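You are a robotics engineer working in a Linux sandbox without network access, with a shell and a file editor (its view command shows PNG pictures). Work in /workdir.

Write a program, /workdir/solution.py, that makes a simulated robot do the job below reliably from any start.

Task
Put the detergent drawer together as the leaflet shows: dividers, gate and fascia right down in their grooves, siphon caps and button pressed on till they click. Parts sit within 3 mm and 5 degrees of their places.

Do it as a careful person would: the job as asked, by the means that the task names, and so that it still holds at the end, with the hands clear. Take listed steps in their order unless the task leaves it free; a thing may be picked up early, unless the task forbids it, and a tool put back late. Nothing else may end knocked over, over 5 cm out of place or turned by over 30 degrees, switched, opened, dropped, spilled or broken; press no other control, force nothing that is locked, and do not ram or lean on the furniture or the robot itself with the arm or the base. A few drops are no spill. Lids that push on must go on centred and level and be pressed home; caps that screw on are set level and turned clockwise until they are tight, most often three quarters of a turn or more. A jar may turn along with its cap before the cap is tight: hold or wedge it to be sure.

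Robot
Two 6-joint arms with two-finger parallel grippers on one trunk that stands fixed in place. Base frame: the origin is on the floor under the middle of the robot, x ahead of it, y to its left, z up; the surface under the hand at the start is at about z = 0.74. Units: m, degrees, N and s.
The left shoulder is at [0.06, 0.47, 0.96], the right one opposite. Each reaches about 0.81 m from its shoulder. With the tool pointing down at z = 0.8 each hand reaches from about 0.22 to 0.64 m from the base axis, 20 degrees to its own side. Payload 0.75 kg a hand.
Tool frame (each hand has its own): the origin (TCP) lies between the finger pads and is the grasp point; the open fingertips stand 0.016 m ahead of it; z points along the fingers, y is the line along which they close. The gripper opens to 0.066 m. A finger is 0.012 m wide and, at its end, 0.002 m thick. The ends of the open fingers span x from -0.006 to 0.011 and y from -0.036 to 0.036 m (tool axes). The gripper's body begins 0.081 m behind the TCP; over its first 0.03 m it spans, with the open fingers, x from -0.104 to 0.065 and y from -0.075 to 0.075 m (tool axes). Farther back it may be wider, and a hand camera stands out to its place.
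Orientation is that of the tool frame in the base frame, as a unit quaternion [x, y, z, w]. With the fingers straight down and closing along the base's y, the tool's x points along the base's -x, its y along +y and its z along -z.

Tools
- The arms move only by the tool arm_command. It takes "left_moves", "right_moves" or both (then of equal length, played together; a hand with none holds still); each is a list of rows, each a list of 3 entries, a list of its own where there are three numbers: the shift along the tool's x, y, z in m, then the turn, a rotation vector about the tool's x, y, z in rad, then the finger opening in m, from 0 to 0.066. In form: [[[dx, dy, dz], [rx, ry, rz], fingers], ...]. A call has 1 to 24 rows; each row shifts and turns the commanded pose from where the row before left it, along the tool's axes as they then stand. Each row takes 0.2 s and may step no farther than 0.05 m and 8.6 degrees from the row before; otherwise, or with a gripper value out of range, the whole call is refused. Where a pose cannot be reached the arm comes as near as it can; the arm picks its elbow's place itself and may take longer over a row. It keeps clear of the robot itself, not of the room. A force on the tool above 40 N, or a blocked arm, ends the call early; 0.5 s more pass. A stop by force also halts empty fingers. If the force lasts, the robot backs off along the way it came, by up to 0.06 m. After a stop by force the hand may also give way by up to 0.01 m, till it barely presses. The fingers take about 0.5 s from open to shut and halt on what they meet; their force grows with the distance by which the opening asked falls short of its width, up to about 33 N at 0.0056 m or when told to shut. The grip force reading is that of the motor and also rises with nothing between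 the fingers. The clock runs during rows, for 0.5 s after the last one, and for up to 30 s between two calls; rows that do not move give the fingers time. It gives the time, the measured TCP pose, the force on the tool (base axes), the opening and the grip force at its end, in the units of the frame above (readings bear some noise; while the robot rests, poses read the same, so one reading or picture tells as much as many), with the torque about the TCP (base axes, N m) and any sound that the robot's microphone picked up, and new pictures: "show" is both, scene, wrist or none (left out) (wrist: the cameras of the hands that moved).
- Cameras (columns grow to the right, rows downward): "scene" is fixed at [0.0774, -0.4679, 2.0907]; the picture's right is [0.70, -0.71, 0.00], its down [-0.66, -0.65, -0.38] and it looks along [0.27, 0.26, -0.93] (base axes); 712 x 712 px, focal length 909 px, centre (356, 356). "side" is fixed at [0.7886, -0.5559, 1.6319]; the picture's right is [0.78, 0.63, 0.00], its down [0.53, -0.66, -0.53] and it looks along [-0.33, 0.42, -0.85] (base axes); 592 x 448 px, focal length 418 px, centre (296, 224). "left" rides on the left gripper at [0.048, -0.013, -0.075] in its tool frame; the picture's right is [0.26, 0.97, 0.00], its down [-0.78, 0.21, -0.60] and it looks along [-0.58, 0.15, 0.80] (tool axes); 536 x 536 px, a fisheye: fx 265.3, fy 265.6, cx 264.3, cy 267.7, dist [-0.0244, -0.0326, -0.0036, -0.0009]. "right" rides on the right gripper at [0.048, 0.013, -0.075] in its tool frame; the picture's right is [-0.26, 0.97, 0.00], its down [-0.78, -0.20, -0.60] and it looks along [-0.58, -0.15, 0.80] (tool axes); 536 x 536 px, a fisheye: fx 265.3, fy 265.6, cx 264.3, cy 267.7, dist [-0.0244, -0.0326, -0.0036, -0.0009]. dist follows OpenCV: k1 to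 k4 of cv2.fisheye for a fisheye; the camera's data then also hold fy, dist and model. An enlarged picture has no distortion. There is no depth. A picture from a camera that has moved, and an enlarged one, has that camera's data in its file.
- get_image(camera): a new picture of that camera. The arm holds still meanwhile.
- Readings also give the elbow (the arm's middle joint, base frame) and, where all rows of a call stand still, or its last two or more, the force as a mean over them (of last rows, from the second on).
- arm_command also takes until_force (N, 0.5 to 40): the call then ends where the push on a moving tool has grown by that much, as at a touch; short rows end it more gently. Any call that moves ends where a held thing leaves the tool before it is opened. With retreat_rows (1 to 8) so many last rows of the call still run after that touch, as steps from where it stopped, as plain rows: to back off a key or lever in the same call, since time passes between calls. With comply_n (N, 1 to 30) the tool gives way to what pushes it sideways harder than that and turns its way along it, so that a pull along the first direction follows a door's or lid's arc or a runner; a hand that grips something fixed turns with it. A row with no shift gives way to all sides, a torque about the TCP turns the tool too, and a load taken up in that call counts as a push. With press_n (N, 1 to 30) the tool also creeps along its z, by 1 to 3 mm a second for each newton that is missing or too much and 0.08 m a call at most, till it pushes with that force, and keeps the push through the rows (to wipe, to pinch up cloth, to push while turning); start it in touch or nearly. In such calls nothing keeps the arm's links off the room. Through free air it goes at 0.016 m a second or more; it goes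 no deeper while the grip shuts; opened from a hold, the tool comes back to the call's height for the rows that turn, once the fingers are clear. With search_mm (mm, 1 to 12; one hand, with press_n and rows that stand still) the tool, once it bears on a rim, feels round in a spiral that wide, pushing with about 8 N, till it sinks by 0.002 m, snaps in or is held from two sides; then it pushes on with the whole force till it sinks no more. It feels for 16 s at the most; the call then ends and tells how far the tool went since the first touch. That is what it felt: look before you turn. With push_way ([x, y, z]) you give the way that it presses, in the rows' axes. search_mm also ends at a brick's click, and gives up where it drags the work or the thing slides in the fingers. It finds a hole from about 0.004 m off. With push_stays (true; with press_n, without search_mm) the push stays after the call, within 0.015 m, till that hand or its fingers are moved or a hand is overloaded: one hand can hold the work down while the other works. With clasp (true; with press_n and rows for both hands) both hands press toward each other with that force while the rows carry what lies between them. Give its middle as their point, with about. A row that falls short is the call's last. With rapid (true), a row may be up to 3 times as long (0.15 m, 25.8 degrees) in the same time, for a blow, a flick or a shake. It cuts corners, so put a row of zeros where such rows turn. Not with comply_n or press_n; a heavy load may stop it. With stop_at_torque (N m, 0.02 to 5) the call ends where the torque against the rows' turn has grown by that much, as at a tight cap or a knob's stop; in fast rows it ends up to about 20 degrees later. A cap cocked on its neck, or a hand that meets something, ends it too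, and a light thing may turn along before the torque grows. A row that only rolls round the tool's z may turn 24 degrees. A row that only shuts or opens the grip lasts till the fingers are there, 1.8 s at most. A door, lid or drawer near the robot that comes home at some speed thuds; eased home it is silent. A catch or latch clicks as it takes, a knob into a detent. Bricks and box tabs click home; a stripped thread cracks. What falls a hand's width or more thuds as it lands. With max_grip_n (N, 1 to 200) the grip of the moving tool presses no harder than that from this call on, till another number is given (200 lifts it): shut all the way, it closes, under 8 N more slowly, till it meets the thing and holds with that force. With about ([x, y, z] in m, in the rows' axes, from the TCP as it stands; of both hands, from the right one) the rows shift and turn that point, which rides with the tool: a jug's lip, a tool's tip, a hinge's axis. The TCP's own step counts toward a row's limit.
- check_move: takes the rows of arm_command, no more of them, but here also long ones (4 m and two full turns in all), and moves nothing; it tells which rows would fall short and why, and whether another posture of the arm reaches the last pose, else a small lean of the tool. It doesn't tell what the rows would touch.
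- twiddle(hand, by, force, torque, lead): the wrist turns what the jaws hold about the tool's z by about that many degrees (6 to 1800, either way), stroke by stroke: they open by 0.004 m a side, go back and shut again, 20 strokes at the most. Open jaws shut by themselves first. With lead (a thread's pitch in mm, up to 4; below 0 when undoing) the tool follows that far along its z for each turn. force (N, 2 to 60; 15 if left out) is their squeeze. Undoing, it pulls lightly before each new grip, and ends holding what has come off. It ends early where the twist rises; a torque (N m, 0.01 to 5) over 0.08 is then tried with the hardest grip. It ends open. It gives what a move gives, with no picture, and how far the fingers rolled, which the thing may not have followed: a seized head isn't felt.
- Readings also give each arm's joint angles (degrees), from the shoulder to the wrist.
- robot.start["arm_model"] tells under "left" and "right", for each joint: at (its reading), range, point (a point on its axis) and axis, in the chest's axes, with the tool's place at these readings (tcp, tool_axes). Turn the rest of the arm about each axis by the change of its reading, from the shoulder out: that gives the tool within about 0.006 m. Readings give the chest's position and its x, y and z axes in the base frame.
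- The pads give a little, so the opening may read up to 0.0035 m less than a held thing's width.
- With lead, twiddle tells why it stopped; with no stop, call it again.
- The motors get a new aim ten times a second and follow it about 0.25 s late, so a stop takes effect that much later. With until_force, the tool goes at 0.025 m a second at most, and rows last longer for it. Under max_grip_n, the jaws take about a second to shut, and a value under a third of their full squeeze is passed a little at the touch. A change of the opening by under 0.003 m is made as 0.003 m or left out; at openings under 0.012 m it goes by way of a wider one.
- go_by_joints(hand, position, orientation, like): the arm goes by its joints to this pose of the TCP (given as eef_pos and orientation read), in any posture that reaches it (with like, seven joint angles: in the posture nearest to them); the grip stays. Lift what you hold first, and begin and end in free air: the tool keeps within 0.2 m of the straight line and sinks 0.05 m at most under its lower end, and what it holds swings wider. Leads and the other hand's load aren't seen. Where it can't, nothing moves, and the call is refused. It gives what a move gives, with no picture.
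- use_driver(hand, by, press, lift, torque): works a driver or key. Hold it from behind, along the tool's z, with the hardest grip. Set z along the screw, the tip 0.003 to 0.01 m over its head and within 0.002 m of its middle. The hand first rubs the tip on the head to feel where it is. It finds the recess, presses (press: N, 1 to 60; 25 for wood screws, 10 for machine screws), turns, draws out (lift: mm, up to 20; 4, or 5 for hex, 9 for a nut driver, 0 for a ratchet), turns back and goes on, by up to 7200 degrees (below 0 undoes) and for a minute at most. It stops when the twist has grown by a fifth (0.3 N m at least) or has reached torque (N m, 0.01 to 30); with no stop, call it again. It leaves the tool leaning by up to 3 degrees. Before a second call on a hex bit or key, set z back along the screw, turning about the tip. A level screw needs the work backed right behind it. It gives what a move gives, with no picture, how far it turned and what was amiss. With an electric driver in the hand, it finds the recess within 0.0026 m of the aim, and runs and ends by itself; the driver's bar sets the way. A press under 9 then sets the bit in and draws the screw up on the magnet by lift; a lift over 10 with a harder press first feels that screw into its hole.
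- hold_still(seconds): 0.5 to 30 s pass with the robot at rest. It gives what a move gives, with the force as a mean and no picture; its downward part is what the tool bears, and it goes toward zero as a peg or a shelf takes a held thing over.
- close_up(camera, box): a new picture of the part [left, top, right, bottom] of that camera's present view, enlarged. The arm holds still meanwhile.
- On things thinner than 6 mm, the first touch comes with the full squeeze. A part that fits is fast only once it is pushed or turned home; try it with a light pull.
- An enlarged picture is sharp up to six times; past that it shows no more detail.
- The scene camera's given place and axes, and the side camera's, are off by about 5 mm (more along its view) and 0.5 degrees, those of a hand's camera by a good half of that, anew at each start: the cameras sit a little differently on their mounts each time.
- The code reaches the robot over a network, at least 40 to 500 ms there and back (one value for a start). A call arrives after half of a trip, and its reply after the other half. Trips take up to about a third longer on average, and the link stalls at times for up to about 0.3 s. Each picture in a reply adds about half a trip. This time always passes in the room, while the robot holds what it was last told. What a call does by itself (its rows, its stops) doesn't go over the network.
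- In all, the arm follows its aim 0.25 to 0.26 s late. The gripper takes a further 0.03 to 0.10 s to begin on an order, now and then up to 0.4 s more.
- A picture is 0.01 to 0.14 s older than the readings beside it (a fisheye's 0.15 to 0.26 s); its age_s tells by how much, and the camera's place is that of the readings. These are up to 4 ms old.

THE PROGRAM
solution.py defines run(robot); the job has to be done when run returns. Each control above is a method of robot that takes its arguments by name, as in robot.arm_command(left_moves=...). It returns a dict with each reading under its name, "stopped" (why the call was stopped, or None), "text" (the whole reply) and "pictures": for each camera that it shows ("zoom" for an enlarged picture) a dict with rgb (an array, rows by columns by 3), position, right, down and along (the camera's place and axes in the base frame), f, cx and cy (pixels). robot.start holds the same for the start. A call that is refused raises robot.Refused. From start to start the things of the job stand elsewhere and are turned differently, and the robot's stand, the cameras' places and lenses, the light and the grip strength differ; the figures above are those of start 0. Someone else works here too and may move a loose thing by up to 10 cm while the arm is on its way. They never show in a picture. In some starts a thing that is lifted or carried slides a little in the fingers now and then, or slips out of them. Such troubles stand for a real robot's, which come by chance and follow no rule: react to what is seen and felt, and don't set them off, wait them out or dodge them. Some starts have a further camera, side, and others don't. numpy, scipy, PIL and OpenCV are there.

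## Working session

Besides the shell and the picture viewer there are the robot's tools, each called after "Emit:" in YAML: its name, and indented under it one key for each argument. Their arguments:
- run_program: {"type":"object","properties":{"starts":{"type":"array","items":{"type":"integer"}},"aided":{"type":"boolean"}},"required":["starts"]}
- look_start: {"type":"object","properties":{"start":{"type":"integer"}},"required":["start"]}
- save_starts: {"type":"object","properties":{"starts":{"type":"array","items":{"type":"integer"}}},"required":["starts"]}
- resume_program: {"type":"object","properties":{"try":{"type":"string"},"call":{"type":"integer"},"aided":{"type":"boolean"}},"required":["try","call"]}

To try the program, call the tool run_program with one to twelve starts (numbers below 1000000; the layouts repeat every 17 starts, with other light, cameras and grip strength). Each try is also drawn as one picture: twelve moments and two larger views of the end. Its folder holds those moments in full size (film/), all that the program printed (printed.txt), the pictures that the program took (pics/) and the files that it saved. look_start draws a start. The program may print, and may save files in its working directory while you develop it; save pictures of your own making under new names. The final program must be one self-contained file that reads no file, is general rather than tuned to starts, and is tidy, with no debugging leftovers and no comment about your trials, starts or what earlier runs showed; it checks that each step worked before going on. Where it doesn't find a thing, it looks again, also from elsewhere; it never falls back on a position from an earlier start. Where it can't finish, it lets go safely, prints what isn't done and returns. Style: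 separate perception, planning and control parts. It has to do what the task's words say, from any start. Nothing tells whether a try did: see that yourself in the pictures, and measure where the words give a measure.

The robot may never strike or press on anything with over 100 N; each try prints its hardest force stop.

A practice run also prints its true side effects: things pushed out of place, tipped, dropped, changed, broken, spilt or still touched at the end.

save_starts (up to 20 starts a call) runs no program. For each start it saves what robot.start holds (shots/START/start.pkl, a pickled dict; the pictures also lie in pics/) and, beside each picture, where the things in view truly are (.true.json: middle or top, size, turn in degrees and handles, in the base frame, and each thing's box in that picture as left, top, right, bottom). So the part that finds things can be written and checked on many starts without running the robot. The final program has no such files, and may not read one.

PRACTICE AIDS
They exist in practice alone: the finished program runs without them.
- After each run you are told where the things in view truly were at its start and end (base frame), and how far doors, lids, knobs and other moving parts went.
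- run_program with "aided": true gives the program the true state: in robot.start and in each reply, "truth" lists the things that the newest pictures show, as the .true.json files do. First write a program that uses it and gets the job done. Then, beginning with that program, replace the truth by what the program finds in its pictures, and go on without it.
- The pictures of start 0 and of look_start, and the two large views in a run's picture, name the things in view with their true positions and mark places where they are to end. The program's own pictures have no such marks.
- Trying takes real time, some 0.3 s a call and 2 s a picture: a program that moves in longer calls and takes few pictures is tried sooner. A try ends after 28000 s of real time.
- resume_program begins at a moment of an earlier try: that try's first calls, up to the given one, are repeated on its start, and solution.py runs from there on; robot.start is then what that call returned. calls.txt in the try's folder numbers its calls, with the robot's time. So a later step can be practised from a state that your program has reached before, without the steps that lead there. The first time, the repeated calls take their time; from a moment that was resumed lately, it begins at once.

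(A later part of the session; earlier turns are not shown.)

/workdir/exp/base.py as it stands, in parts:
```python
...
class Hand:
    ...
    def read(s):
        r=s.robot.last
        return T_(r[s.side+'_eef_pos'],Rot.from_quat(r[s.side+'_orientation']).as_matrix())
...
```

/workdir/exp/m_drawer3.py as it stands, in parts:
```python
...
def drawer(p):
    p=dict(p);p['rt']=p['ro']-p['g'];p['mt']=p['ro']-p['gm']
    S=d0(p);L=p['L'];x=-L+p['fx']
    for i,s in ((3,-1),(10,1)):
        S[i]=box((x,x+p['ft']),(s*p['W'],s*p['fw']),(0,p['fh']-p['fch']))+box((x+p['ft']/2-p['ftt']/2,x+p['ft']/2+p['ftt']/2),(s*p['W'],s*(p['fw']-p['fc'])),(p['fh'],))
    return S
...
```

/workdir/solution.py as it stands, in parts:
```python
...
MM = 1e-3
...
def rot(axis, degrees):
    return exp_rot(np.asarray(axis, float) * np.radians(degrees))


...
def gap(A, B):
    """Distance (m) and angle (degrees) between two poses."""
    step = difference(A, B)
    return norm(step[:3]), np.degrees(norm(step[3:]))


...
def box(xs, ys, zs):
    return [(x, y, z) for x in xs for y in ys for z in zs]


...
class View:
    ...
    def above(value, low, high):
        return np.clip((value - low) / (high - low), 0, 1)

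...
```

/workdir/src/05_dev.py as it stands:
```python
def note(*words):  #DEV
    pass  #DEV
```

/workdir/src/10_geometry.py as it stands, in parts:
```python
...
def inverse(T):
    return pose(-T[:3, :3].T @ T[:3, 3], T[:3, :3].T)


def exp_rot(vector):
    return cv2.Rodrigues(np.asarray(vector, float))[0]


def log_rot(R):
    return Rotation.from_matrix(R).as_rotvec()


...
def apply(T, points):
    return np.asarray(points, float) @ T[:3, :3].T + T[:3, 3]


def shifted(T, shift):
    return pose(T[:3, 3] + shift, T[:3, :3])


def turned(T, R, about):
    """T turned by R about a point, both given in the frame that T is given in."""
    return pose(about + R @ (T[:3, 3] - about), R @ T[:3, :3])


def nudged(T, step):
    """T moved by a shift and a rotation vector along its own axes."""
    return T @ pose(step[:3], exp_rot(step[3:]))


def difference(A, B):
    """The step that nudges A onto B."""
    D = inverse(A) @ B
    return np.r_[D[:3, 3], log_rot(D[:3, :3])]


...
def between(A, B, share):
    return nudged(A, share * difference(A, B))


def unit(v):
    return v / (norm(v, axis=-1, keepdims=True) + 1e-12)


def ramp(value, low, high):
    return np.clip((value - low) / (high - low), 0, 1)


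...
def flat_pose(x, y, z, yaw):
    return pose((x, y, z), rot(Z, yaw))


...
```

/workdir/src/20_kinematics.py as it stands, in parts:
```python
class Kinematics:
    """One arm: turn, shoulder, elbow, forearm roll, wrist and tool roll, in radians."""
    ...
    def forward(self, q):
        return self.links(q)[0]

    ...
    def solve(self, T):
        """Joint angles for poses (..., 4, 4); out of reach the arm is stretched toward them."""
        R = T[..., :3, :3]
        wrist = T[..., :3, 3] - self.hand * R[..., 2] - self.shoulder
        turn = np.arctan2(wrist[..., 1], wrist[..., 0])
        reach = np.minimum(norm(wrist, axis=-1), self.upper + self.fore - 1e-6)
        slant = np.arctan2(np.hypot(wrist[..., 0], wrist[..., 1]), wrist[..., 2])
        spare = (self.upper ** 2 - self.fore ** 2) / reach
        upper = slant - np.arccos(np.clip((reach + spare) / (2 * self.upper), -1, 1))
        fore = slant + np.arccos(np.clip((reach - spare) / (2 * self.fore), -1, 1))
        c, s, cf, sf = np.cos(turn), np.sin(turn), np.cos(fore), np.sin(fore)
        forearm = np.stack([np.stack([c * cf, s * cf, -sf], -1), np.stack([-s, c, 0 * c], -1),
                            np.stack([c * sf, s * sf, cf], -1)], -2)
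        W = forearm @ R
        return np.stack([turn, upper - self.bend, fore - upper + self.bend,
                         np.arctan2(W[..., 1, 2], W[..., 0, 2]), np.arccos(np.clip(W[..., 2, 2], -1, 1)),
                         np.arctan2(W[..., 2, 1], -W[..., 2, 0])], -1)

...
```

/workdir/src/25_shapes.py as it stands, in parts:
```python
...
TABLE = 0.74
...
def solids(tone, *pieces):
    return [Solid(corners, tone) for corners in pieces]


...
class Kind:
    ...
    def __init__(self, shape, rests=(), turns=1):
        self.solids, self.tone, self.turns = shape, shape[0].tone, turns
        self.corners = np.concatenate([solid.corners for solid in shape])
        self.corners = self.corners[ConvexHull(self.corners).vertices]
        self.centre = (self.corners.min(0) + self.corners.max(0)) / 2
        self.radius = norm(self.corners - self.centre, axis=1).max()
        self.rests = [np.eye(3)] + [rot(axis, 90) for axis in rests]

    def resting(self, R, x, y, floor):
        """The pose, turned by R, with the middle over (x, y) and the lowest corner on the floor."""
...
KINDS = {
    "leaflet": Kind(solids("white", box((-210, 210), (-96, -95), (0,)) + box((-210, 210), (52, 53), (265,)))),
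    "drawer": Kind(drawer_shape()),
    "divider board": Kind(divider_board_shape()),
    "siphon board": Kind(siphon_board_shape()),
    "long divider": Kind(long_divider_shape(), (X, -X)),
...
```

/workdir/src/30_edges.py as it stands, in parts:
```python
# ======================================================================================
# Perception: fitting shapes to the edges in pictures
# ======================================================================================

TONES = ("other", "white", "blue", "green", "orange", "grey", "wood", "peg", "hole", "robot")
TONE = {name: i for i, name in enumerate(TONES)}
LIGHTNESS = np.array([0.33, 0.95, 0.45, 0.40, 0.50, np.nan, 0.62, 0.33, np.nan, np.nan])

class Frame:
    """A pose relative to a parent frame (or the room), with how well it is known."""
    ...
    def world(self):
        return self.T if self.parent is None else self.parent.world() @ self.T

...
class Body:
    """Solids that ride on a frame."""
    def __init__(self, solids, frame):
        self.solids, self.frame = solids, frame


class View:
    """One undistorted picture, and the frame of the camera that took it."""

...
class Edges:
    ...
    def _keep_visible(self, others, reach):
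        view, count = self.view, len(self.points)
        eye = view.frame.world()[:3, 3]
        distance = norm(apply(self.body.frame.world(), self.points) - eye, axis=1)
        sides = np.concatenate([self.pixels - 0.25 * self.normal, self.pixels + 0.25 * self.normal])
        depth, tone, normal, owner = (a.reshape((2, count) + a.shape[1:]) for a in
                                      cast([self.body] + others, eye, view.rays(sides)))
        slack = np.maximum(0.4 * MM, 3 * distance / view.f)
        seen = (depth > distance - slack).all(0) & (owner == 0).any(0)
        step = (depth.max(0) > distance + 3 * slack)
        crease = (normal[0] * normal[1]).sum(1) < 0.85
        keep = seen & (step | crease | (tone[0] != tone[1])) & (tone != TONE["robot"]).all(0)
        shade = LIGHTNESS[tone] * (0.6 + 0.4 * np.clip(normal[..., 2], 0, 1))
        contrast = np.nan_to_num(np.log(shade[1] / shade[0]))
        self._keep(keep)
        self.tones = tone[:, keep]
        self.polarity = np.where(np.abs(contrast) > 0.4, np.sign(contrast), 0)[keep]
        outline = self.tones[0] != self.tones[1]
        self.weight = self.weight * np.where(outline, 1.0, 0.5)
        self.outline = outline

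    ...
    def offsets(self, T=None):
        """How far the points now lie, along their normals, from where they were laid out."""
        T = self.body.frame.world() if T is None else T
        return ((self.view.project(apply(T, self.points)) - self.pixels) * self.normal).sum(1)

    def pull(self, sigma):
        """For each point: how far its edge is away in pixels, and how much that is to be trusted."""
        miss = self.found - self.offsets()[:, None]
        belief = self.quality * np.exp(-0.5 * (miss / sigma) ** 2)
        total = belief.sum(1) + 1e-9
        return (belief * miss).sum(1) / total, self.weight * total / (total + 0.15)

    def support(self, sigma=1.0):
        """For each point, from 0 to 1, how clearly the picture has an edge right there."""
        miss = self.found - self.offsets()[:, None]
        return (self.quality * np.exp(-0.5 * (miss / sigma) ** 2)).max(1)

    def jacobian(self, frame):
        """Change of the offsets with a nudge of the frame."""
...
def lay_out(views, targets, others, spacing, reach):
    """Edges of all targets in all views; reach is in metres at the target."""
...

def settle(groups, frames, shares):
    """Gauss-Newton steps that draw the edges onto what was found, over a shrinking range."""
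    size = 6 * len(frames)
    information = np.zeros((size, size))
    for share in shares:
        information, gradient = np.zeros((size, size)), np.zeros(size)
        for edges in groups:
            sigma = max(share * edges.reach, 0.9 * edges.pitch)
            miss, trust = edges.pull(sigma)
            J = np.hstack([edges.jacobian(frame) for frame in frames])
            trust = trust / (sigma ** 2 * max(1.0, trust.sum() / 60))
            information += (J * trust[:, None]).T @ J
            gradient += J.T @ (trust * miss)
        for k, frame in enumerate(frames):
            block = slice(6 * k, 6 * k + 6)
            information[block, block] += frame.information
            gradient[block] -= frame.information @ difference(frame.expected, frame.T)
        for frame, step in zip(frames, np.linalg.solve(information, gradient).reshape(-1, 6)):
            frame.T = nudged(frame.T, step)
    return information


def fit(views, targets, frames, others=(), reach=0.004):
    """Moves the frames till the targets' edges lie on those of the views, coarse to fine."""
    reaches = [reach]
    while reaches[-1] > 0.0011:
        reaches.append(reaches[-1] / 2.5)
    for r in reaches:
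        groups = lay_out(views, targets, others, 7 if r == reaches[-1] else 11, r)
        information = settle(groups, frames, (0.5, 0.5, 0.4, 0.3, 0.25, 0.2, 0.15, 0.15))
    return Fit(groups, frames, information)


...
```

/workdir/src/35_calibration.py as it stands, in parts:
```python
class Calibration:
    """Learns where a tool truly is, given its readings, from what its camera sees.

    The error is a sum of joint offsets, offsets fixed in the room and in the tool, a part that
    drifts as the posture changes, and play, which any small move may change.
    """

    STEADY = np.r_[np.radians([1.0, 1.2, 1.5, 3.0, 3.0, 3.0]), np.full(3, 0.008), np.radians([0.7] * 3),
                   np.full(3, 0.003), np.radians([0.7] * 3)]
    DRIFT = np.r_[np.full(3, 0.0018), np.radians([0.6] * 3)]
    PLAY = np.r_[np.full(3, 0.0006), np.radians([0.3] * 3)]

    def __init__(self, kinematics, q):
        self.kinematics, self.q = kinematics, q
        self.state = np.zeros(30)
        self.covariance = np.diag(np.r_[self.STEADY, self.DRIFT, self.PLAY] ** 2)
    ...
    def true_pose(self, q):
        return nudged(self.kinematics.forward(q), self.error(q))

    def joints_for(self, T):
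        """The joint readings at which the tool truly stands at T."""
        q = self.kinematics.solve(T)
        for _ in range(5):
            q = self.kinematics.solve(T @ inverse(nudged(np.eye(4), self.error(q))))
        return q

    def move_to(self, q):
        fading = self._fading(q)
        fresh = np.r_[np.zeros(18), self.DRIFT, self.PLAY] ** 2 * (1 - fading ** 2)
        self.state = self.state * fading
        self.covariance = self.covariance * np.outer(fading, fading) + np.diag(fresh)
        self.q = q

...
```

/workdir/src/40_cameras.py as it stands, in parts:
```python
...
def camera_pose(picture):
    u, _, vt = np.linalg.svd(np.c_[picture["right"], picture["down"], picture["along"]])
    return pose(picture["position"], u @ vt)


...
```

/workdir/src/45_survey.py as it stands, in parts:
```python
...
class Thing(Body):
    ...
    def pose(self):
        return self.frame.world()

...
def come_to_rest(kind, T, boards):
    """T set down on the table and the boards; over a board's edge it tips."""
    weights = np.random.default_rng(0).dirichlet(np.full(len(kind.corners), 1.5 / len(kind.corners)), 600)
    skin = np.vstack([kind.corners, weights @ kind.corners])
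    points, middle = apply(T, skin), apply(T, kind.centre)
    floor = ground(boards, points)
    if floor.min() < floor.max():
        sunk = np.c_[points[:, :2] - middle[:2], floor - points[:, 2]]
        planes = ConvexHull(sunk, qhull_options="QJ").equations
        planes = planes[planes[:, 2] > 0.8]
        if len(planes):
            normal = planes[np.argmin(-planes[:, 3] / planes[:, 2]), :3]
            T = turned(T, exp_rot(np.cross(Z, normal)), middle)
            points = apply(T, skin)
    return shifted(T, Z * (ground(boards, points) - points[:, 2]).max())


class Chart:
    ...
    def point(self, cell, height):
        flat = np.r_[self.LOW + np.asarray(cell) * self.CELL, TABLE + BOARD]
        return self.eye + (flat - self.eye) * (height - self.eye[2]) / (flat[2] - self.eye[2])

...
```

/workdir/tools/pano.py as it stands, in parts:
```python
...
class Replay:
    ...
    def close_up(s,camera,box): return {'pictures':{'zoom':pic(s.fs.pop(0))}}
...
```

View /workdir/view/a.png

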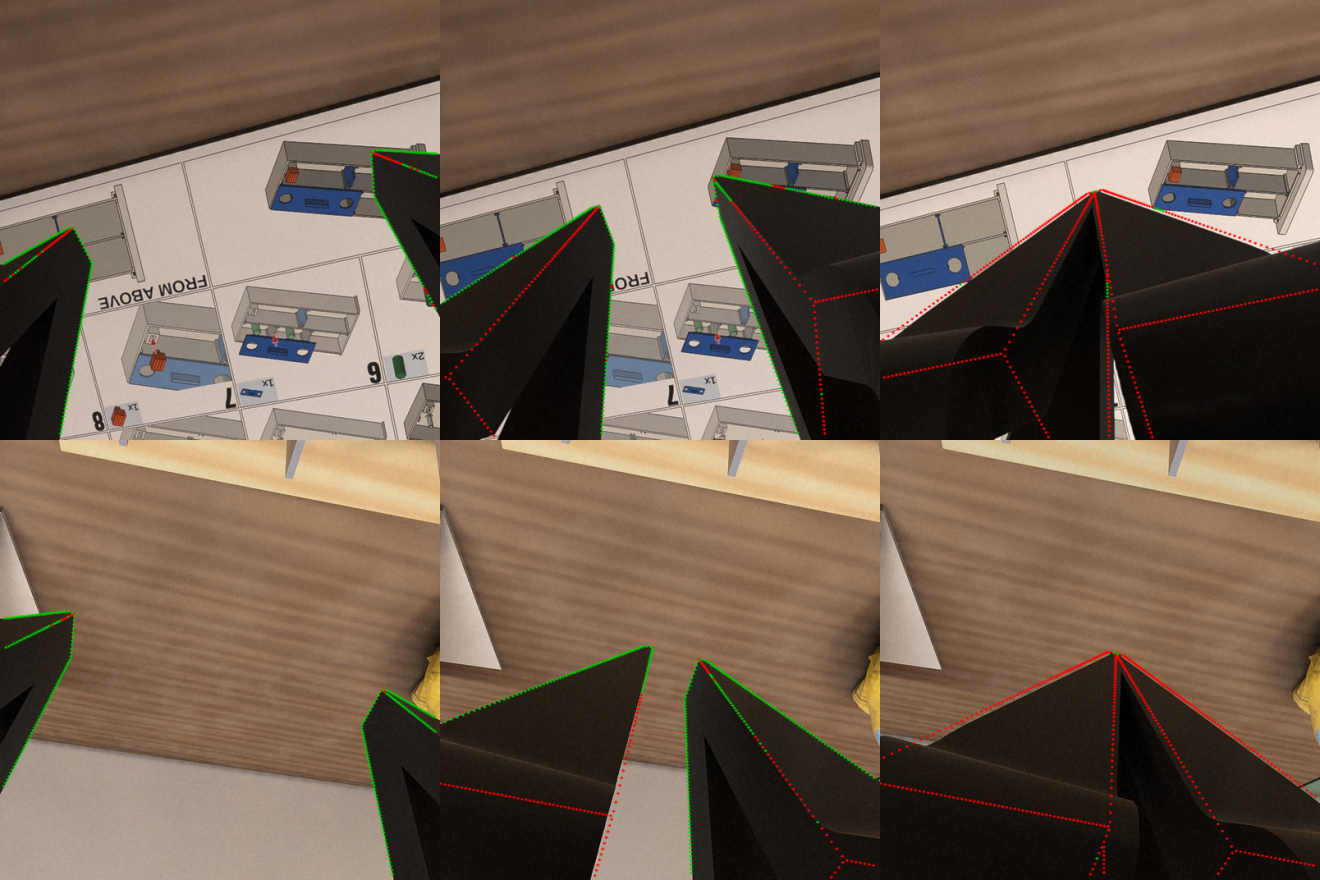

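```bash
cd /workdir && cat > src/27_gripper.py <<'E'
# ======================================================================================
# The gripper, and the ways it can hold things (millimetres)
# ======================================================================================

WIDEST = 0.066
FINGERTIP = np.array([2.8, 0, 16]) * MM
DOWN = np.diag([-1.0, 1.0, -1.0])


def finger_corners(side, half_gap, grown=0.0):
    tip = box((-2.2 - grown, 7.9 + grown), (-grown, 1.65 + grown), (16 + grown,))
    root = box((-22.9 - grown, 20.2 + grown), (5.7 - grown, 27.5 + grown), (-44,))
    return [(x, side * (half_gap + y), z) for x, y, z in tip + root]


def finger_shapes(width):
    """What the fingers hide from the hand's camera."""
    half_gap = max(width / 2 / MM, 0.5) - 0.5
    roots = [box((-25, 27), (side * half_gap, side * (half_gap + 45)), (-65, -41)) for side in (-1, 1)]
    return solids("robot", *(finger_corners(side, half_gap, 0.7) for side in (-1, 1)), *roots)


def lattice(corners, counts):
    """Points on the skin of a warped box, whose corners come in the order that box() gives."""
    shares = np.stack(np.meshgrid(*(np.linspace(0, 1, n) for n in counts), indexing="ij"), -1).reshape(-1, 3)
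    shares = shares[((shares == 0) | (shares == 1)).any(1)]
    weights = [np.where(corner, shares, 1 - shares).prod(1) for corner in itertools.product((0, 1), repeat=3)]
    return np.transpose(weights) @ np.array(corners) * MM


FINGER_POINTS = np.vstack([lattice(finger_corners(side, 0), (19, 5, 2)) for side in (-1, 1)])
FINGER_SIDES = np.repeat([-1.0, 1.0], len(FINGER_POINTS) // 2)
HAND_POINTS = np.vstack([lattice(box((-30, 30), (-62, 62), (-70, -44)), (6, 11, 2)),
                         lattice(box((-35, 45), (-75, 75), (-95, -70)), (7, 13, 2)),
                         lattice(box((45, 66), (-28, 28), (-90, -62)), (3, 6, 3)),
                         lattice(box((-104, -35), (-24, 24), (-135, -88)), (7, 5, 4)),
                         lattice(box((-40, 40), (-40, 40), (-240, -95)), (4, 4, 7))])


def pinches(point, closing, width, inset=8, approach=-Z, tilts=np.arange(-45, 46, 7.5), penalty=0.0):
    """Grips whose pads meet at a point, so far in from the fingertips, leaning about the closing line."""
    grips = []
    for tilt, y in itertools.product(tilts, (closing, -closing)):
        z = rot(closing, tilt) @ approach
        R = np.c_[np.cross(y, z), y, z]
        grips.append((pose(np.array(point) * MM - R @ (FINGERTIP - Z * inset * MM), R), width * MM, penalty))
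    return grips


ALL_ROUND = np.arange(-180, 180, 7.5)
PINCHES = {
    "drawer": [grip for s in (-1, 1) for grip in
               sum((pinches((x, 56.5 * s, 38), Y, 3) for x in (-80, -58, 14, 62)), [])
               + sum((pinches((113.5 * s, y, 38), X, 3) for y in (-28, 28)), [])],
    "long divider": pinches((14, 0, 35), Y, 3, 9) + pinches((-56, 0, 35), Y, 3, 9, penalty=0.5)
                    + pinches((58, 0, 35), Y, 3, 9, penalty=0.5),
    "short divider": pinches((0, 0, 35), Y, 3, 9),
    "gate": pinches((0, 0, 42), Y, 3, 9),
    "cap": pinches((0, 0, 29), Y, 16, 5, tilts=np.arange(-90, 91, 7.5)),
    "cover": pinches((0, 0, 16), Y, 5.6, 4.5) + pinches((0, 0, 17), Y, 5.6, 3.5, penalty=0.3),
    "button": pinches((0, 0, 20), Y, 22, 4.5, tilts=np.arange(-90, 91, 7.5))
              + pinches((0, 0, 20), X, 16, 4.5, tilts=np.arange(-90, 91, 7.5)),
    "fascia": pinches((-6, 0, 62), X, 12, 7),
}


class Grips:
    """Tool poses in a thing's frame, the widths they hold, and how little they are liked."""

    def __init__(self, poses, widths, penalties):
        self.poses, self.widths, self.penalties = poses, widths, penalties

    def __getitem__(self, rows):
        return Grips(self.poses[rows], self.widths[rows], self.penalties[rows])

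    def __len__(self):
        return len(self.widths)


def all_grips(name):
    grips = [(turn @ T, width, penalty) for turn in KINDS[name].twins for T, width, penalty in PINCHES[name]]
    return Grips(*(np.array(column) for column in zip(*grips)))


GRIPS = {name: all_grips(name) for name in PINCHES}
E
python3 - <<'E'
p='/workdir/src/25_shapes.py';s=open(p).read()
s=s.replace('''        self.rests = [np.eye(3)] + [rot(axis, 90) for axis in rests]
''','''        self.rests = [np.eye(3)] + [rot(axis, 90) for axis in rests]
        self.twins = np.array([pose(rotation=rot(Z, 360 * k / turns)) for k in range(turns)])
''')
s+='''

class Step:
    """One step of the leaflet: a part, its seat in the drawer, and how high above it it may be let go."""

    def __init__(self, name, seat, yaw, entry, release, clicks=False):
        self.name, self.seat, self.clicks = name, flat_pose(*np.array(seat) * MM, yaw), clicks
        self.entry, self.release = entry * MM, release * MM
        self.thing = None


def leaflet_steps():
    return [Step("long divider", (0, 0, 4), 0, entry=44, release=30),
            Step("short divider", (-36, 28.25, 4), 90, entry=44, release=30),
            Step("short divider", (38, 28.25, 4), 90, entry=44, release=30),
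            Step("gate", (-10, -28.25, 4), 90, entry=44, release=30),
            Step("cap", (1, 28, 6), 0, entry=28, release=19, clicks=True),
            Step("cap", (75, 28, 6), 0, entry=28, release=19, clicks=True),
            Step("cover", (40, 29, 42), 0, entry=6, release=2),
            Step("button", (99, -28, 32), 0, entry=12, release=5, clicks=True),
            Step("fascia", (-115.25, 0, 0), 0, entry=48, release=30)]
'''
open(p,'w').write(s)

p='/workdir/src/20_kinematics.py';s=open(p).read()
s=s.replace("self.upper + self.fore - 1e-6)","self.upper + self.fore - 0.002)")
s='''# ======================================================================================
# The arm's joints
# ======================================================================================

'''+s
open(p,'w').write(s)

p='/workdir/src/30_edges.py';s=open(p).read()
a=s.index('def settle(');b=s.index('def fit(')
s=s[:a]+'''def improve(groups, frames, pulls):
    """One Gauss-Newton step of the frames; pulls holds each group's misses and their weights."""
    size = 6 * len(frames)
    information, gradient = np.zeros((size, size)), np.zeros(size)
    for edges, (miss, weight) in zip(groups, pulls):
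        J = np.hstack([edges.jacobian(frame) for frame in frames])
        information += (J * weight[:, None]).T @ J
        gradient += J.T @ (weight * miss)
    for k, frame in enumerate(frames):
        block = slice(6 * k, 6 * k + 6)
        information[block, block] += frame.information
        gradient[block] -= frame.information @ difference(frame.expected, frame.T)
    for frame, step in zip(frames, np.linalg.solve(information, gradient).reshape(-1, 6)):
        frame.T = nudged(frame.T, step)
    return information


def settle(groups, frames, shares):
    """Draws the edges onto what was found, over a shrinking range."""
    for share in shares:
        pulls = []
        for edges in groups:
            sigma = max(share * edges.reach, 0.9 * edges.pitch)
            miss, trust = edges.pull(sigma)
            pulls.append((miss, trust / (sigma ** 2 * max(1.0, trust.sum() / 60))))
        information = improve(groups, frames, pulls)
    return information


def sweep(view, groups, reach, roll, count=3):
    """The best few shifts, turns and scalings in the picture of all these edges together."""
    pixels, normal, weight = (np.concatenate([getattr(g, name) for g in groups]) for name in ("pixels", "normal", "weight"))
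    centre, chosen = pixels.mean(0), slice(None, None, len(pixels) // 250 + 1)
    pixels, normal, weight = pixels[chosen] - centre, normal[chosen], weight[chosen]
    cell = max(reach / 30, 2.0)
    span, size = int(reach / cell) + 1, np.percentile(norm(pixels, axis=1), 80)
    small = cv2.resize(np.log(view.image + 25), None, fx=1 / cell, fy=1 / cell, interpolation=cv2.INTER_AREA)
    across, down = (cv2.Sobel(small, cv2.CV_32F, k, 1 - k) / 4 for k in (1, 0))
    maps = np.array([norm(across * np.cos(a) + down * np.sin(a), axis=2) for a in np.arange(8) * np.pi / 8])
    maps = np.maximum(maps - np.roll(maps, 4, 0), 0)
    maps = ndimage.gaussian_filter(maps / (maps + 0.15), (0, 0.8, 0.8))
    margin = 2 * span + 2
    maps = np.pad(maps, ((0, 0), (margin, margin), (margin, margin)), constant_values=maps.mean())
    turns = int(np.radians(roll) * size / cell / 2)
    found = []
    for angle, scale in itertools.product(np.arange(-turns, turns + 1) * 2 * cell / size, (0.95, 1, 1.05)):
        M = scale * np.array([[np.cos(angle), -np.sin(angle)], [np.sin(angle), np.cos(angle)]])
        cells = np.round((pixels @ M.T + centre + 0.5) / cell - 0.5).astype(int) + margin - span
        cells = np.clip(cells, 0, np.array(maps.shape[:0:-1]) - 2 * span - 1)
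        bins = np.round((np.arctan2(normal[:, 1], normal[:, 0]) + angle) * 8 / np.pi).astype(int) % 8
        total = sum(w * maps[k, y:y + 2 * span + 1, x:x + 2 * span + 1] for (x, y), k, w in zip(cells, bins, weight))
        for _ in range(count):
            _, best, _, at = cv2.minMaxLoc(total)
            cv2.circle(total, at, 3, 0.0, -1)
            found.append((best, M, (np.array(at) - span) * cell))
    kept = []
    for _, M, shift in sorted(found, key=lambda match: -match[0]):
        if len(kept) < count and all(norm(shift - s) + size * norm(M - N, 2) > 4 * cell for N, s in kept):
            kept.append((M, shift))
    return [[((g.pixels - centre) @ (M - np.eye(2)).T + shift) for g in groups] for M, shift in kept], cell


def search(view, targets, frames, others, reach, roll):
    """Like fit, for edges that may lie far off: up to reach (m at the targets) and roll (degrees)."""
    groups = lay_out([view], targets, others, 11, 0)
    start, best = [frame.T for frame in frames], None
    if not groups:
        return
    distance = np.median([norm(g.body.middle() - view.frame.world()[:3, 3]) for g in groups])
    matches, cell = sweep(view, groups, min(reach * view.f / distance, 250), roll)
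    for moves in matches:
        for frame, T in zip(frames, start):
            frame.T = T
        for _ in range(4):
            improve(groups, frames, [((move * g.normal).sum(1) - g.offsets(), g.weight / (4 * cell) ** 2)
                                     for g, move in zip(groups, moves)])
        outcome = fit([view], targets, frames, others, 3 * cell * distance / view.f, 0.002)
        merit = sum(outcome.merit(target) for target in targets)
        if best is None or merit > best[0]:
            best = merit, [frame.T for frame in frames]
    for frame, T in zip(frames, best[1]):
        frame.T = T


'''+s[b:]
s=s.replace("def fit(views, targets, frames, others=(), reach=0.004):","def fit(views, targets, frames, others=(), reach=0.004, finest=0.0011):").replace("while reaches[-1] > 0.0011:","while reaches[-1] > finest:")
s=s.replace('''        self.solids, self.frame = solids, frame
''','''        self.solids, self.frame = solids, frame

    def middle(self):
        return apply(self.frame.world(), self.solids[0].centre)
''')
s=s.replace('''        eye = view.frame.world()[:3, 3]
        distance = norm(apply(body.frame.world(), body.solids[0].centre) - eye)
''','''        distance = norm(body.middle() - view.frame.world()[:3, 3])
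''')
open(p,'w').write(s)

p='/workdir/src/40_cameras.py';s=open(p).read()
s+='''

class HandCamera:
    """The fisheye on a gripper; it is used through its enlarged, undistorted pictures."""

    FIELD = 190

    def __init__(self, robot, side, tool_frame, reading):
        self.robot, self.side = robot, side
        self.lens = robot.start["pictures"][side]
        self.nominal = inverse(reading) @ camera_pose(self.lens)
        self.frame = Frame(self.nominal, tool_frame, spread=(3, 3, 3, 0.35, 0.35, 0.35))

    def _fisheye(self, points):
        local = apply(inverse(self.frame.world()), points)
        angle = np.minimum(np.arctan2(norm(local[:, :2], axis=1), local[:, 2]), 1.2)[:, None]
        radius = angle * (1 + (self.lens["dist"] * angle ** np.array([2, 4, 6, 8])).sum(1, keepdims=True))
        return unit(local[:, :2]) * radius * self.lens["f"]

    def view(self, points, width):
        """A view that takes in these points as far as it can, and the tool's reading at the time."""
        pixels = np.clip(self._fisheye(points), -270, 270)
        half = np.clip(np.ptp(pixels, axis=0).max() / 2, 50, self.FIELD)
        middle = (pixels.min(0) + pixels.max(0)) / 2
        while norm(np.abs(middle) + half) > self.FIELD * np.sqrt(2) + 1:
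            middle, half = middle * 0.97, max(half * 0.99, 50)
        middle = middle + (self.lens["cx"], self.lens["cy"])
        part = [int(v) for v in np.clip(np.r_[middle - half, middle + half], 0, 535)]
        picture = self.robot.close_up(camera=self.side, box=part)["pictures"]["zoom"]
        view = View(picture, self.frame)
        view.blockers = [Body(finger_shapes(width), self.frame.parent)]
        return view, camera_pose(picture) @ inverse(self.nominal)

    def find_mount(self, views, widths):
        """Places the camera on the tool by the outlines of the fingers in these views."""
        tool, groups = self.frame.parent, []
        for reach in (0.009, 0.005, 0.002, 0.001):
            groups = []
            for view, width in zip(views, widths):
                view.blockers = []
                fingers = Body(solids("finger", *(finger_corners(side, width / 2 / MM) for side in (-1, 1))), tool)
                for edges in lay_out([view], [fingers], [], 6, reach):
                    edges.weight = edges.weight * edges.outline * (edges.points[:, 2] > -0.02)
                    groups.append(edges)
            settle(groups, [self.frame], (0.5, 0.5, 0.4, 0.3, 0.2, 0.15))
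        score = sum((g.weight * g.support(1.5)).sum() for g in groups) / sum(g.weight.sum() for g in groups)
        note("mount", self.side, round(score, 2), difference(self.nominal, self.frame.T) / MM_DEG)  #DEV
        if score < 0.4:
            self.frame.T = self.nominal
        return score >= 0.4
'''
open(p,'w').write(s)
p='/workdir/src/30_edges.py';s=open(p).read()
s=s.replace('"hole", "robot")','"hole", "robot", "finger")').replace("0.33, np.nan, np.nan])","0.33, np.nan, np.nan, 0.05])")
open(p,'w').write(s)
p='/workdir/src/35_calibration.py';s=open(p).read()
s=s.replace("np.full(3, 0.008)","[0.012, 0.012, 0.008]")
open(p,'w').write(s)
E
cat > src/60_arm.py <<'E'
# ======================================================================================
# Control: one arm
# ======================================================================================

class Arm:
    """Moves one tool to true poses, through its calibration and against its joints' friction."""

    DRAG = np.radians([0.1, 0.85, 0.5, 0.2, 0.2, 0.15])
    SAG = np.radians([0.0, 0.37, -0.1, 0.18, 0.28, 0.0])
    SWING = np.radians([0.8, 3.0, 2.2])

    def __init__(self, robot, side):
        self.robot, self.side = robot, side
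        start, model = robot.start, robot.start["arm_model"][side]
        self.kinematics = Kinematics(model, np.array(start["chest position"]))
        reading = pose(start[side + "_eef_pos"], Rotation.from_matrix(np.transpose(model["tool_axes"])).as_matrix())
        self.q = self.kinematics.solve(reading)
        self.calibration = Calibration(self.kinematics, self.q)
        self.frame = Frame(reading)
        self.camera = HandCamera(robot, side, self.frame, reading)
        self.command, self.reply = reading, start
        self.opening = self.width = min(start[side + "_width"], WIDEST)
        self.holds, self.sounds = None, ""
        outward = rot(Z, 65 if side == "left" else -65)
        self.rest = pose(self.kinematics.shoulder + outward @ (0.27, 0, 0.12), outward @ DOWN)

    def tool(self):
        return self.frame.T

    def force(self):
        return np.array(self.reply.get(self.side + "_mean force", self.reply[self.side + "_wrist_force"]))

    def take_reading(self, reading):
        self.q = self.kinematics.solve(reading)
        self.calibration.move_to(self.q)
        self.frame.T = self.calibration.true_pose(self.q)

    def reading_for(self, T):
        return self.kinematics.forward(self.calibration.joints_for(T))

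    def _call(self, rows, **options):
        """Plays rows; tells whether they ran to their end."""
        self.reply = reply = self.robot.arm_command(**{self.side + "_moves": rows}, **options)
        self.width = reply[self.side + "_width"]
        self.sounds += " ".join(line for line in reply["text"].splitlines() if line.startswith("sound"))
        R = Rotation.from_quat(reply[self.side + "_orientation"]).as_matrix()
        self.take_reading(pose(reply[self.side + "_eef_pos"], R))
        if reply["stopped"] or "press_n" in options:
            note("stopped", self.side, reply["stopped"], self.force())  #DEV
            self.command = self.kinematics.forward(self.q - self.SAG)
        return not reply["stopped"]

    def send(self, commands, **options):
        """Takes the commanded pose through these poses, one a row as far as their steps allow."""
        rows, ends = [], [self.command]
        for goal in commands:
            start = ends[-1]
            distance, angle = gap(start, goal)
            count = int(max(distance / 0.048, angle / 8.3)) + 1
            for k in range(count):
                end = between(start, goal, (k + 1) / count)
                step = np.round(difference(ends[-1], end), 7)
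                rows.append([step[:3].tolist(), step[3:].tolist(), self.opening])
                ends.append(end)
        for first in range(0, len(rows), 24):
            self.command = ends[min(first + 24, len(rows))]
            if not self._call(rows[first:first + 24], **options):
                return False
        return True

    def grip(self, opening):
        self.opening = float(np.clip(opening, 0, WIDEST))
        self.send([self.command] * 2)

    def follow(self, path):
        """Goes through joint postures, one a row, and then takes the strain off the joints."""
        path = np.array(path)
        ways = np.clip(np.diff(np.vstack([self.q, path]), axis=0) * len(path) / np.radians(0.06), -1, 1)
        postures = [self.q + 0.7 * ways[0] * self.DRAG, *(path + ways * self.DRAG)]
        postures += [postures[-1]] * 2 + [path[-1]]
        if not self.send([self.kinematics.forward(q - self.SAG) for q in postures]):
            return False
        miss = (self.q - path[-1]) * np.abs(ways[-1])
        self.command = self.kinematics.forward(path[-1] - self.SAG + np.clip(miss, -0.03, 0.03))
        return True

    def line(self, goal, speed=0.06):
        """Takes the tool along a straight line, at about this speed."""
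        start = self.tool()
        distance, angle = gap(start, goal)
        count = int(max(distance, np.radians(angle) * 0.25) / (0.2 * speed)) + 1
        return self.follow([self.calibration.joints_for(between(start, goal, (k + 1) / count)) for k in range(count)])

    def aim(self, goal, point, tolerance, turn_tolerance=0.6, tries=8):
        """Comes down onto a pose the same way again and again, till a point of the tool stops where it should."""
        wanted = self.reading_for(goal)
        q = self.kinematics.solve(wanted)
        rates = np.linalg.inv(self.kinematics.jacobian(q))[:, :3] @ wanted[:3, :3].T
        descent = rates @ (-0.03 * Z)
        ways = np.where(descent >= 0, 1.0, -1.0)
        swing = np.linalg.solve(rates[:3], -ways[:3] * np.maximum(np.abs(descent[:3]), self.SWING))
        swing[2] = max(swing[2], 0.02)
        command = self.kinematics.forward(q - self.SAG + np.clip(descent / np.radians(0.5), -1, 1) * self.DRAG)
        shifts = [swing] * 3 + [(swing + 0.015 * Z) / 2, 0.015 * Z, 0.01 * Z, 0.005 * Z, 0 * Z, 0 * Z]
        for attempt in range(tries):
            if not self.send([shifted(self.command, 0.012 * Z)] + [shifted(command, shift) for shift in shifts]):
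                return False
            reached = self.kinematics.forward(self.q)
            miss, turn = apply(wanted, point) - apply(reached, point), log_rot(wanted[:3, :3] @ reached[:3, :3].T)
            askew = np.degrees(norm(turn)) > turn_tolerance * (1 + attempt / 4)
            note("  aim", miss / MM, np.degrees(turn))  #DEV
            if not askew and norm(miss * (1, 1, 0.4)) < tolerance * (1 + attempt / 8):
                return True
            if askew:
                command = turned(command, exp_rot(0.8 * turn), apply(command, point))
            command = shifted(command, miss * (1.0 if attempt == 0 else 0.65))
        return False

    def advance(self, poses, **options):
        """Goes on through these poses from where the tool stands, leaving the strain in the joints as it is."""
        start, origin = self.command, self.reading_for(self.tool())
        commands = []
        for T in poses:
            wanted = self.reading_for(T)
            turn = wanted[:3, :3] @ origin[:3, :3].T if gap(self.tool(), T)[1] > 0.05 else np.eye(3)
            commands.append(pose(start[:3, 3] + wanted[:3, 3] - origin[:3, 3], turn @ start[:3, :3]))
        return self.send(commands, **options)

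    def press(self, force, seconds, **options):
        """Pushes straight down with this force."""
        way = self.reading_for(shifted(self.tool(), -0.01 * Z))[:3, 3] - self.reading_for(self.tool())[:3, 3]
        return self.send([self.command] * int(seconds / 0.2), press_n=force,
                         push_way=unit(way @ self.command[:3, :3]).tolist(), **options)
E
cat > src/50_planning.py <<'E'
# ======================================================================================
# Planning
# ======================================================================================

class Relief:
    """How high things stand over each spot of the table."""

    LOW, SHAPE = np.array([-0.1, -0.9]), (1100, 1700)

    def __init__(self, bodies):
        self.height = np.full(self.SHAPE, TABLE, np.float32)
        for body in bodies:
            for solid in body.solids:
                self._add(solid, body.frame.world())
        self._grown = {}

    def _add(self, solid, T):
        corners = (apply(T, solid.corners)[:, :2] - self.LOW) / MM
        low = np.clip(np.floor(corners.min(0)), 0, self.SHAPE).astype(int)
        high = np.clip(np.ceil(corners.max(0)) + 1, 0, self.SHAPE).astype(int)
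        spots = np.moveaxis(np.mgrid[low[0]:high[0], low[1]:high[1]], 0, -1) * MM + self.LOW
        normals = solid.normals @ T[:3, :3].T
        room = solid.offsets + normals @ T[:3, 3] - spots @ normals[:, :2].T
        slope = np.where(np.abs(normals[:, 2]) < 1e-6, 1e-6, normals[:, 2])
        top, bottom = (room / slope)[..., slope > 0].min(-1), (room / slope)[..., slope < 0].max(-1)
        patch = self.height[low[0]:high[0], low[1]:high[1]]
        patch[:] = np.where(top >= bottom, np.maximum(patch, top), patch)

    def under(self, points, margin):
        """The greatest height within so many millimetres of each point."""
        if margin not in self._grown:
            disc = cv2.getStructuringElement(cv2.MORPH_ELLIPSE, (2 * margin + 1,) * 2)
            self._grown[margin] = cv2.dilate(self.height, disc)
        cells = np.clip(np.rint((points[..., :2] - self.LOW) / MM).astype(int), 0, np.array(self.SHAPE) - 1)
        return self._grown[margin][cells[..., 0], cells[..., 1]]

    def overlap(self, poses, points, margin):
        """For each pose, how far these points of it must rise to be clear."""
        placed = points @ np.swapaxes(poses[:, :3, :3], 1, 2) + poses[:, None, :3, 3]
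        return (self.under(placed, margin) - placed[..., 2]).max(1)

    def rise(self, tools, openings, margin):
        """For each tool pose, how far the gripper must rise to be clear, by a margin in millimetres."""
        gaps = np.broadcast_to(openings, len(tools))[:, None, None] / 2 * FINGER_SIDES[:, None] * Y
        return np.maximum(self.overlap(tools, FINGER_POINTS + gaps, margin),
                          self.overlap(tools, HAND_POINTS, 6 + margin) + (2 + margin) * MM)


MARGINS = (1, 2, 4)
LEAST_SLACK = 8.0
ROOM_TO_TAKE, ROOM_TO_LEAVE = 0.013, 0.010


def lean(tools):
    return np.degrees(np.arccos(np.clip(-tools[..., 2, 2], -1, 1)))


def reach_quality(arm, tools):
    """From 0 for poses that the arm takes with ease, down to -inf for those out of its reach."""
    slack = np.inf
    for lift in (0, 0.05):
        raised = tools.copy()
        raised[..., 2, 3] += lift
        slack = np.minimum(slack, arm.kinematics.slack(arm.kinematics.solve(raised)))
    return np.where(slack > LEAST_SLACK, -3 * (1 - ramp(slack, LEAST_SLACK, 22)) ** 2 - (lean(tools) / 50) ** 2, -np.inf)


def level_enough(tools):
    return (lean(tools) < 62) & (np.abs(tools[..., 2, 1]) < 0.35)


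def taking_quality(tools, grips, around, with_it):
    """How freely the gripper gets to these grips; around is the relief without the thing."""
    quality = np.full(len(tools), -np.inf)
    rows = np.flatnonzero(level_enough(tools) & (grips.widths + 0.008 < WIDEST))
    for margin in MARGINS:
        if len(rows):
            wide = np.minimum(grips.widths[rows] + ROOM_TO_TAKE, WIDEST)
            rise = np.maximum(with_it.rise(tools[rows], wide, margin), around.rise(tools[rows], grips.widths[rows], margin))
            rows = rows[rise < 0.0007]
            quality[rows] = -2.0 / margin
    return quality - grips.penalties - 4 * np.abs(tools[:, 2, 1])


def leaving_quality(tools, widths, around, limit):
    """How freely the gripper can let go at these poses or at most limit above them, and how far above."""
    quality, height = np.full(len(tools), -np.inf), np.zeros(len(tools))
    rows = np.flatnonzero(level_enough(tools))
    for margin in MARGINS:
        if len(rows):
            rise = np.max([around.rise(tools[rows], widths[rows] + room, margin) for room in (0, ROOM_TO_LEAVE)], 0)
            rows, rise = rows[rise < limit], np.maximum(rise[rise < limit], 0)
            value = -2.0 / margin - 1.5 * rise / limit
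            better = value > quality[rows]
            quality[rows[better]], height[rows[better]] = value[better], rise[better]
    return quality, height


def sight_quality(arm, name, grips):
    """How well the hand's camera sees the foot of a thing held so."""
    kind = KINDS[name]
    foot = kind.corners[kind.corners[:, 2] < kind.corners[:, 2].min() + 0.007]
    points = (foot - grips.poses[:, None, :3, 3]) @ grips.poses[:, :3, :3]
    eye, axis = arm.camera.nominal[:3, 3], arm.camera.nominal[:3, 2]
    rays = unit(points - eye)
    ahead = np.cross(rays, FINGERTIP + 0.005 * X - eye)[..., 1] < 0
    angle = np.where(ahead, np.degrees(np.arccos(rays @ axis)), 90).min(1)
    return -4 * ramp(angle, 35, 60)


class Plan:
    """Which arm takes a thing with which grip, where it is to go, and how high above that it is let go."""

    def __init__(self, quality, arm, thing, grip, goal, rise):
        self.quality, self.arm, self.thing, self.goal, self.rise = quality, arm, thing, goal, rise
        self.grip, self.width = grip.poses, grip.widths


def plan_step(arms, step, things, drawer, bodies):
    """The best way to take one of these things to the step's seat, or None."""
    best, with_it = None, Relief(bodies)
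    for thing in things:
        around = Relief([body for body in bodies if body is not thing])
        grips = GRIPS[thing.name]
        taking = taking_quality(thing.pose() @ grips.poses, grips, around, with_it)
        grips, taking = grips[taking > -np.inf], taking[taking > -np.inf]
        for twin in thing.kind.twins if len(grips) else ():
            tools = drawer.pose() @ step.seat @ twin @ grips.poses
            leaving, rise = leaving_quality(tools, grips.widths, around, step.release)
            for arm in arms:
                quality = (taking + leaving + reach_quality(arm, thing.pose() @ grips.poses) + reach_quality(arm, tools)
                           + sight_quality(arm, thing.name, grips))
                k = quality.argmax()
                if quality[k] > (best.quality if best else -np.inf):
                    best = Plan(quality[k], arm, thing, grips[k], step.seat @ twin, rise[k])
    return best


def plan_way(arm, goal, relief):
    """Joint postures that take the tool, and what it holds, up, across and down to a pose."""
    def postures(a, b):
        count = int(np.abs((b - a) / np.radians([6, 5, 6, 7, 7, 7.5])).max()) + 1
        return [a + (b - a) * (k + 1) / count for k in range(count)]

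    def upright(a, b):
        count = int(abs(b[2, 3] - a[2, 3]) / 0.02) + 1
        return [arm.calibration.joints_for(between(a, b, (k + 1) / count)) for k in range(count)]

    start = arm.tool()
    for height in np.arange(min(start[2, 3], goal[2, 3]), TABLE + 0.33, 0.02):
        first, last = (shifted(T, Z * max(height - T[2, 3], 0)) for T in (start, goal))
        across = postures(arm.calibration.joints_for(first), arm.calibration.joints_for(last))
        tools = np.array([first] + [arm.calibration.true_pose(q) for q in across])
        tools = np.array([between(a, b, share) for a, b in zip(tools, tools[1:]) for share in (0, 0.5)] + [last])
        rise = relief.rise(tools, arm.opening, 14)
        if arm.holds:
            rise = np.maximum(rise, relief.overlap(tools @ arm.holds.frame.T, arm.holds.kind.skin, 14))
        if rise.max() < -0.025:
            break
    return (upright(start, first) if height > start[2, 3] else []) + across + (
        upright(last, goal) if height > goal[2, 3] else [])
E
python3 - <<'E'
p='/workdir/src/25_shapes.py';s=open(p).read()
s=s.replace('''        self.rests = [np.eye(3)]''','''        mixtures = np.random.default_rng(0).dirichlet(np.full(len(self.corners), 1.5 / len(self.corners)), 500)
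        self.skin = np.vstack([self.corners, mixtures @ self.corners])
        self.rests = [np.eye(3)]''')
open(p,'w').write(s)
p='/workdir/src/45_survey.py';s=open(p).read()
s=s.replace('''    weights = np.random.default_rng(0).dirichlet(np.full(len(kind.corners), 1.5 / len(kind.corners)), 600)
    skin = np.vstack([kind.corners, weights @ kind.corners])
    points, middle = apply(T, skin), apply(T, kind.centre)''','''    points, middle = apply(T, kind.skin), apply(T, kind.centre)''').replace("points = apply(T, skin)","points = apply(T, kind.skin)")
open(p,'w').write(s)
E
```

```text
(no output)
```

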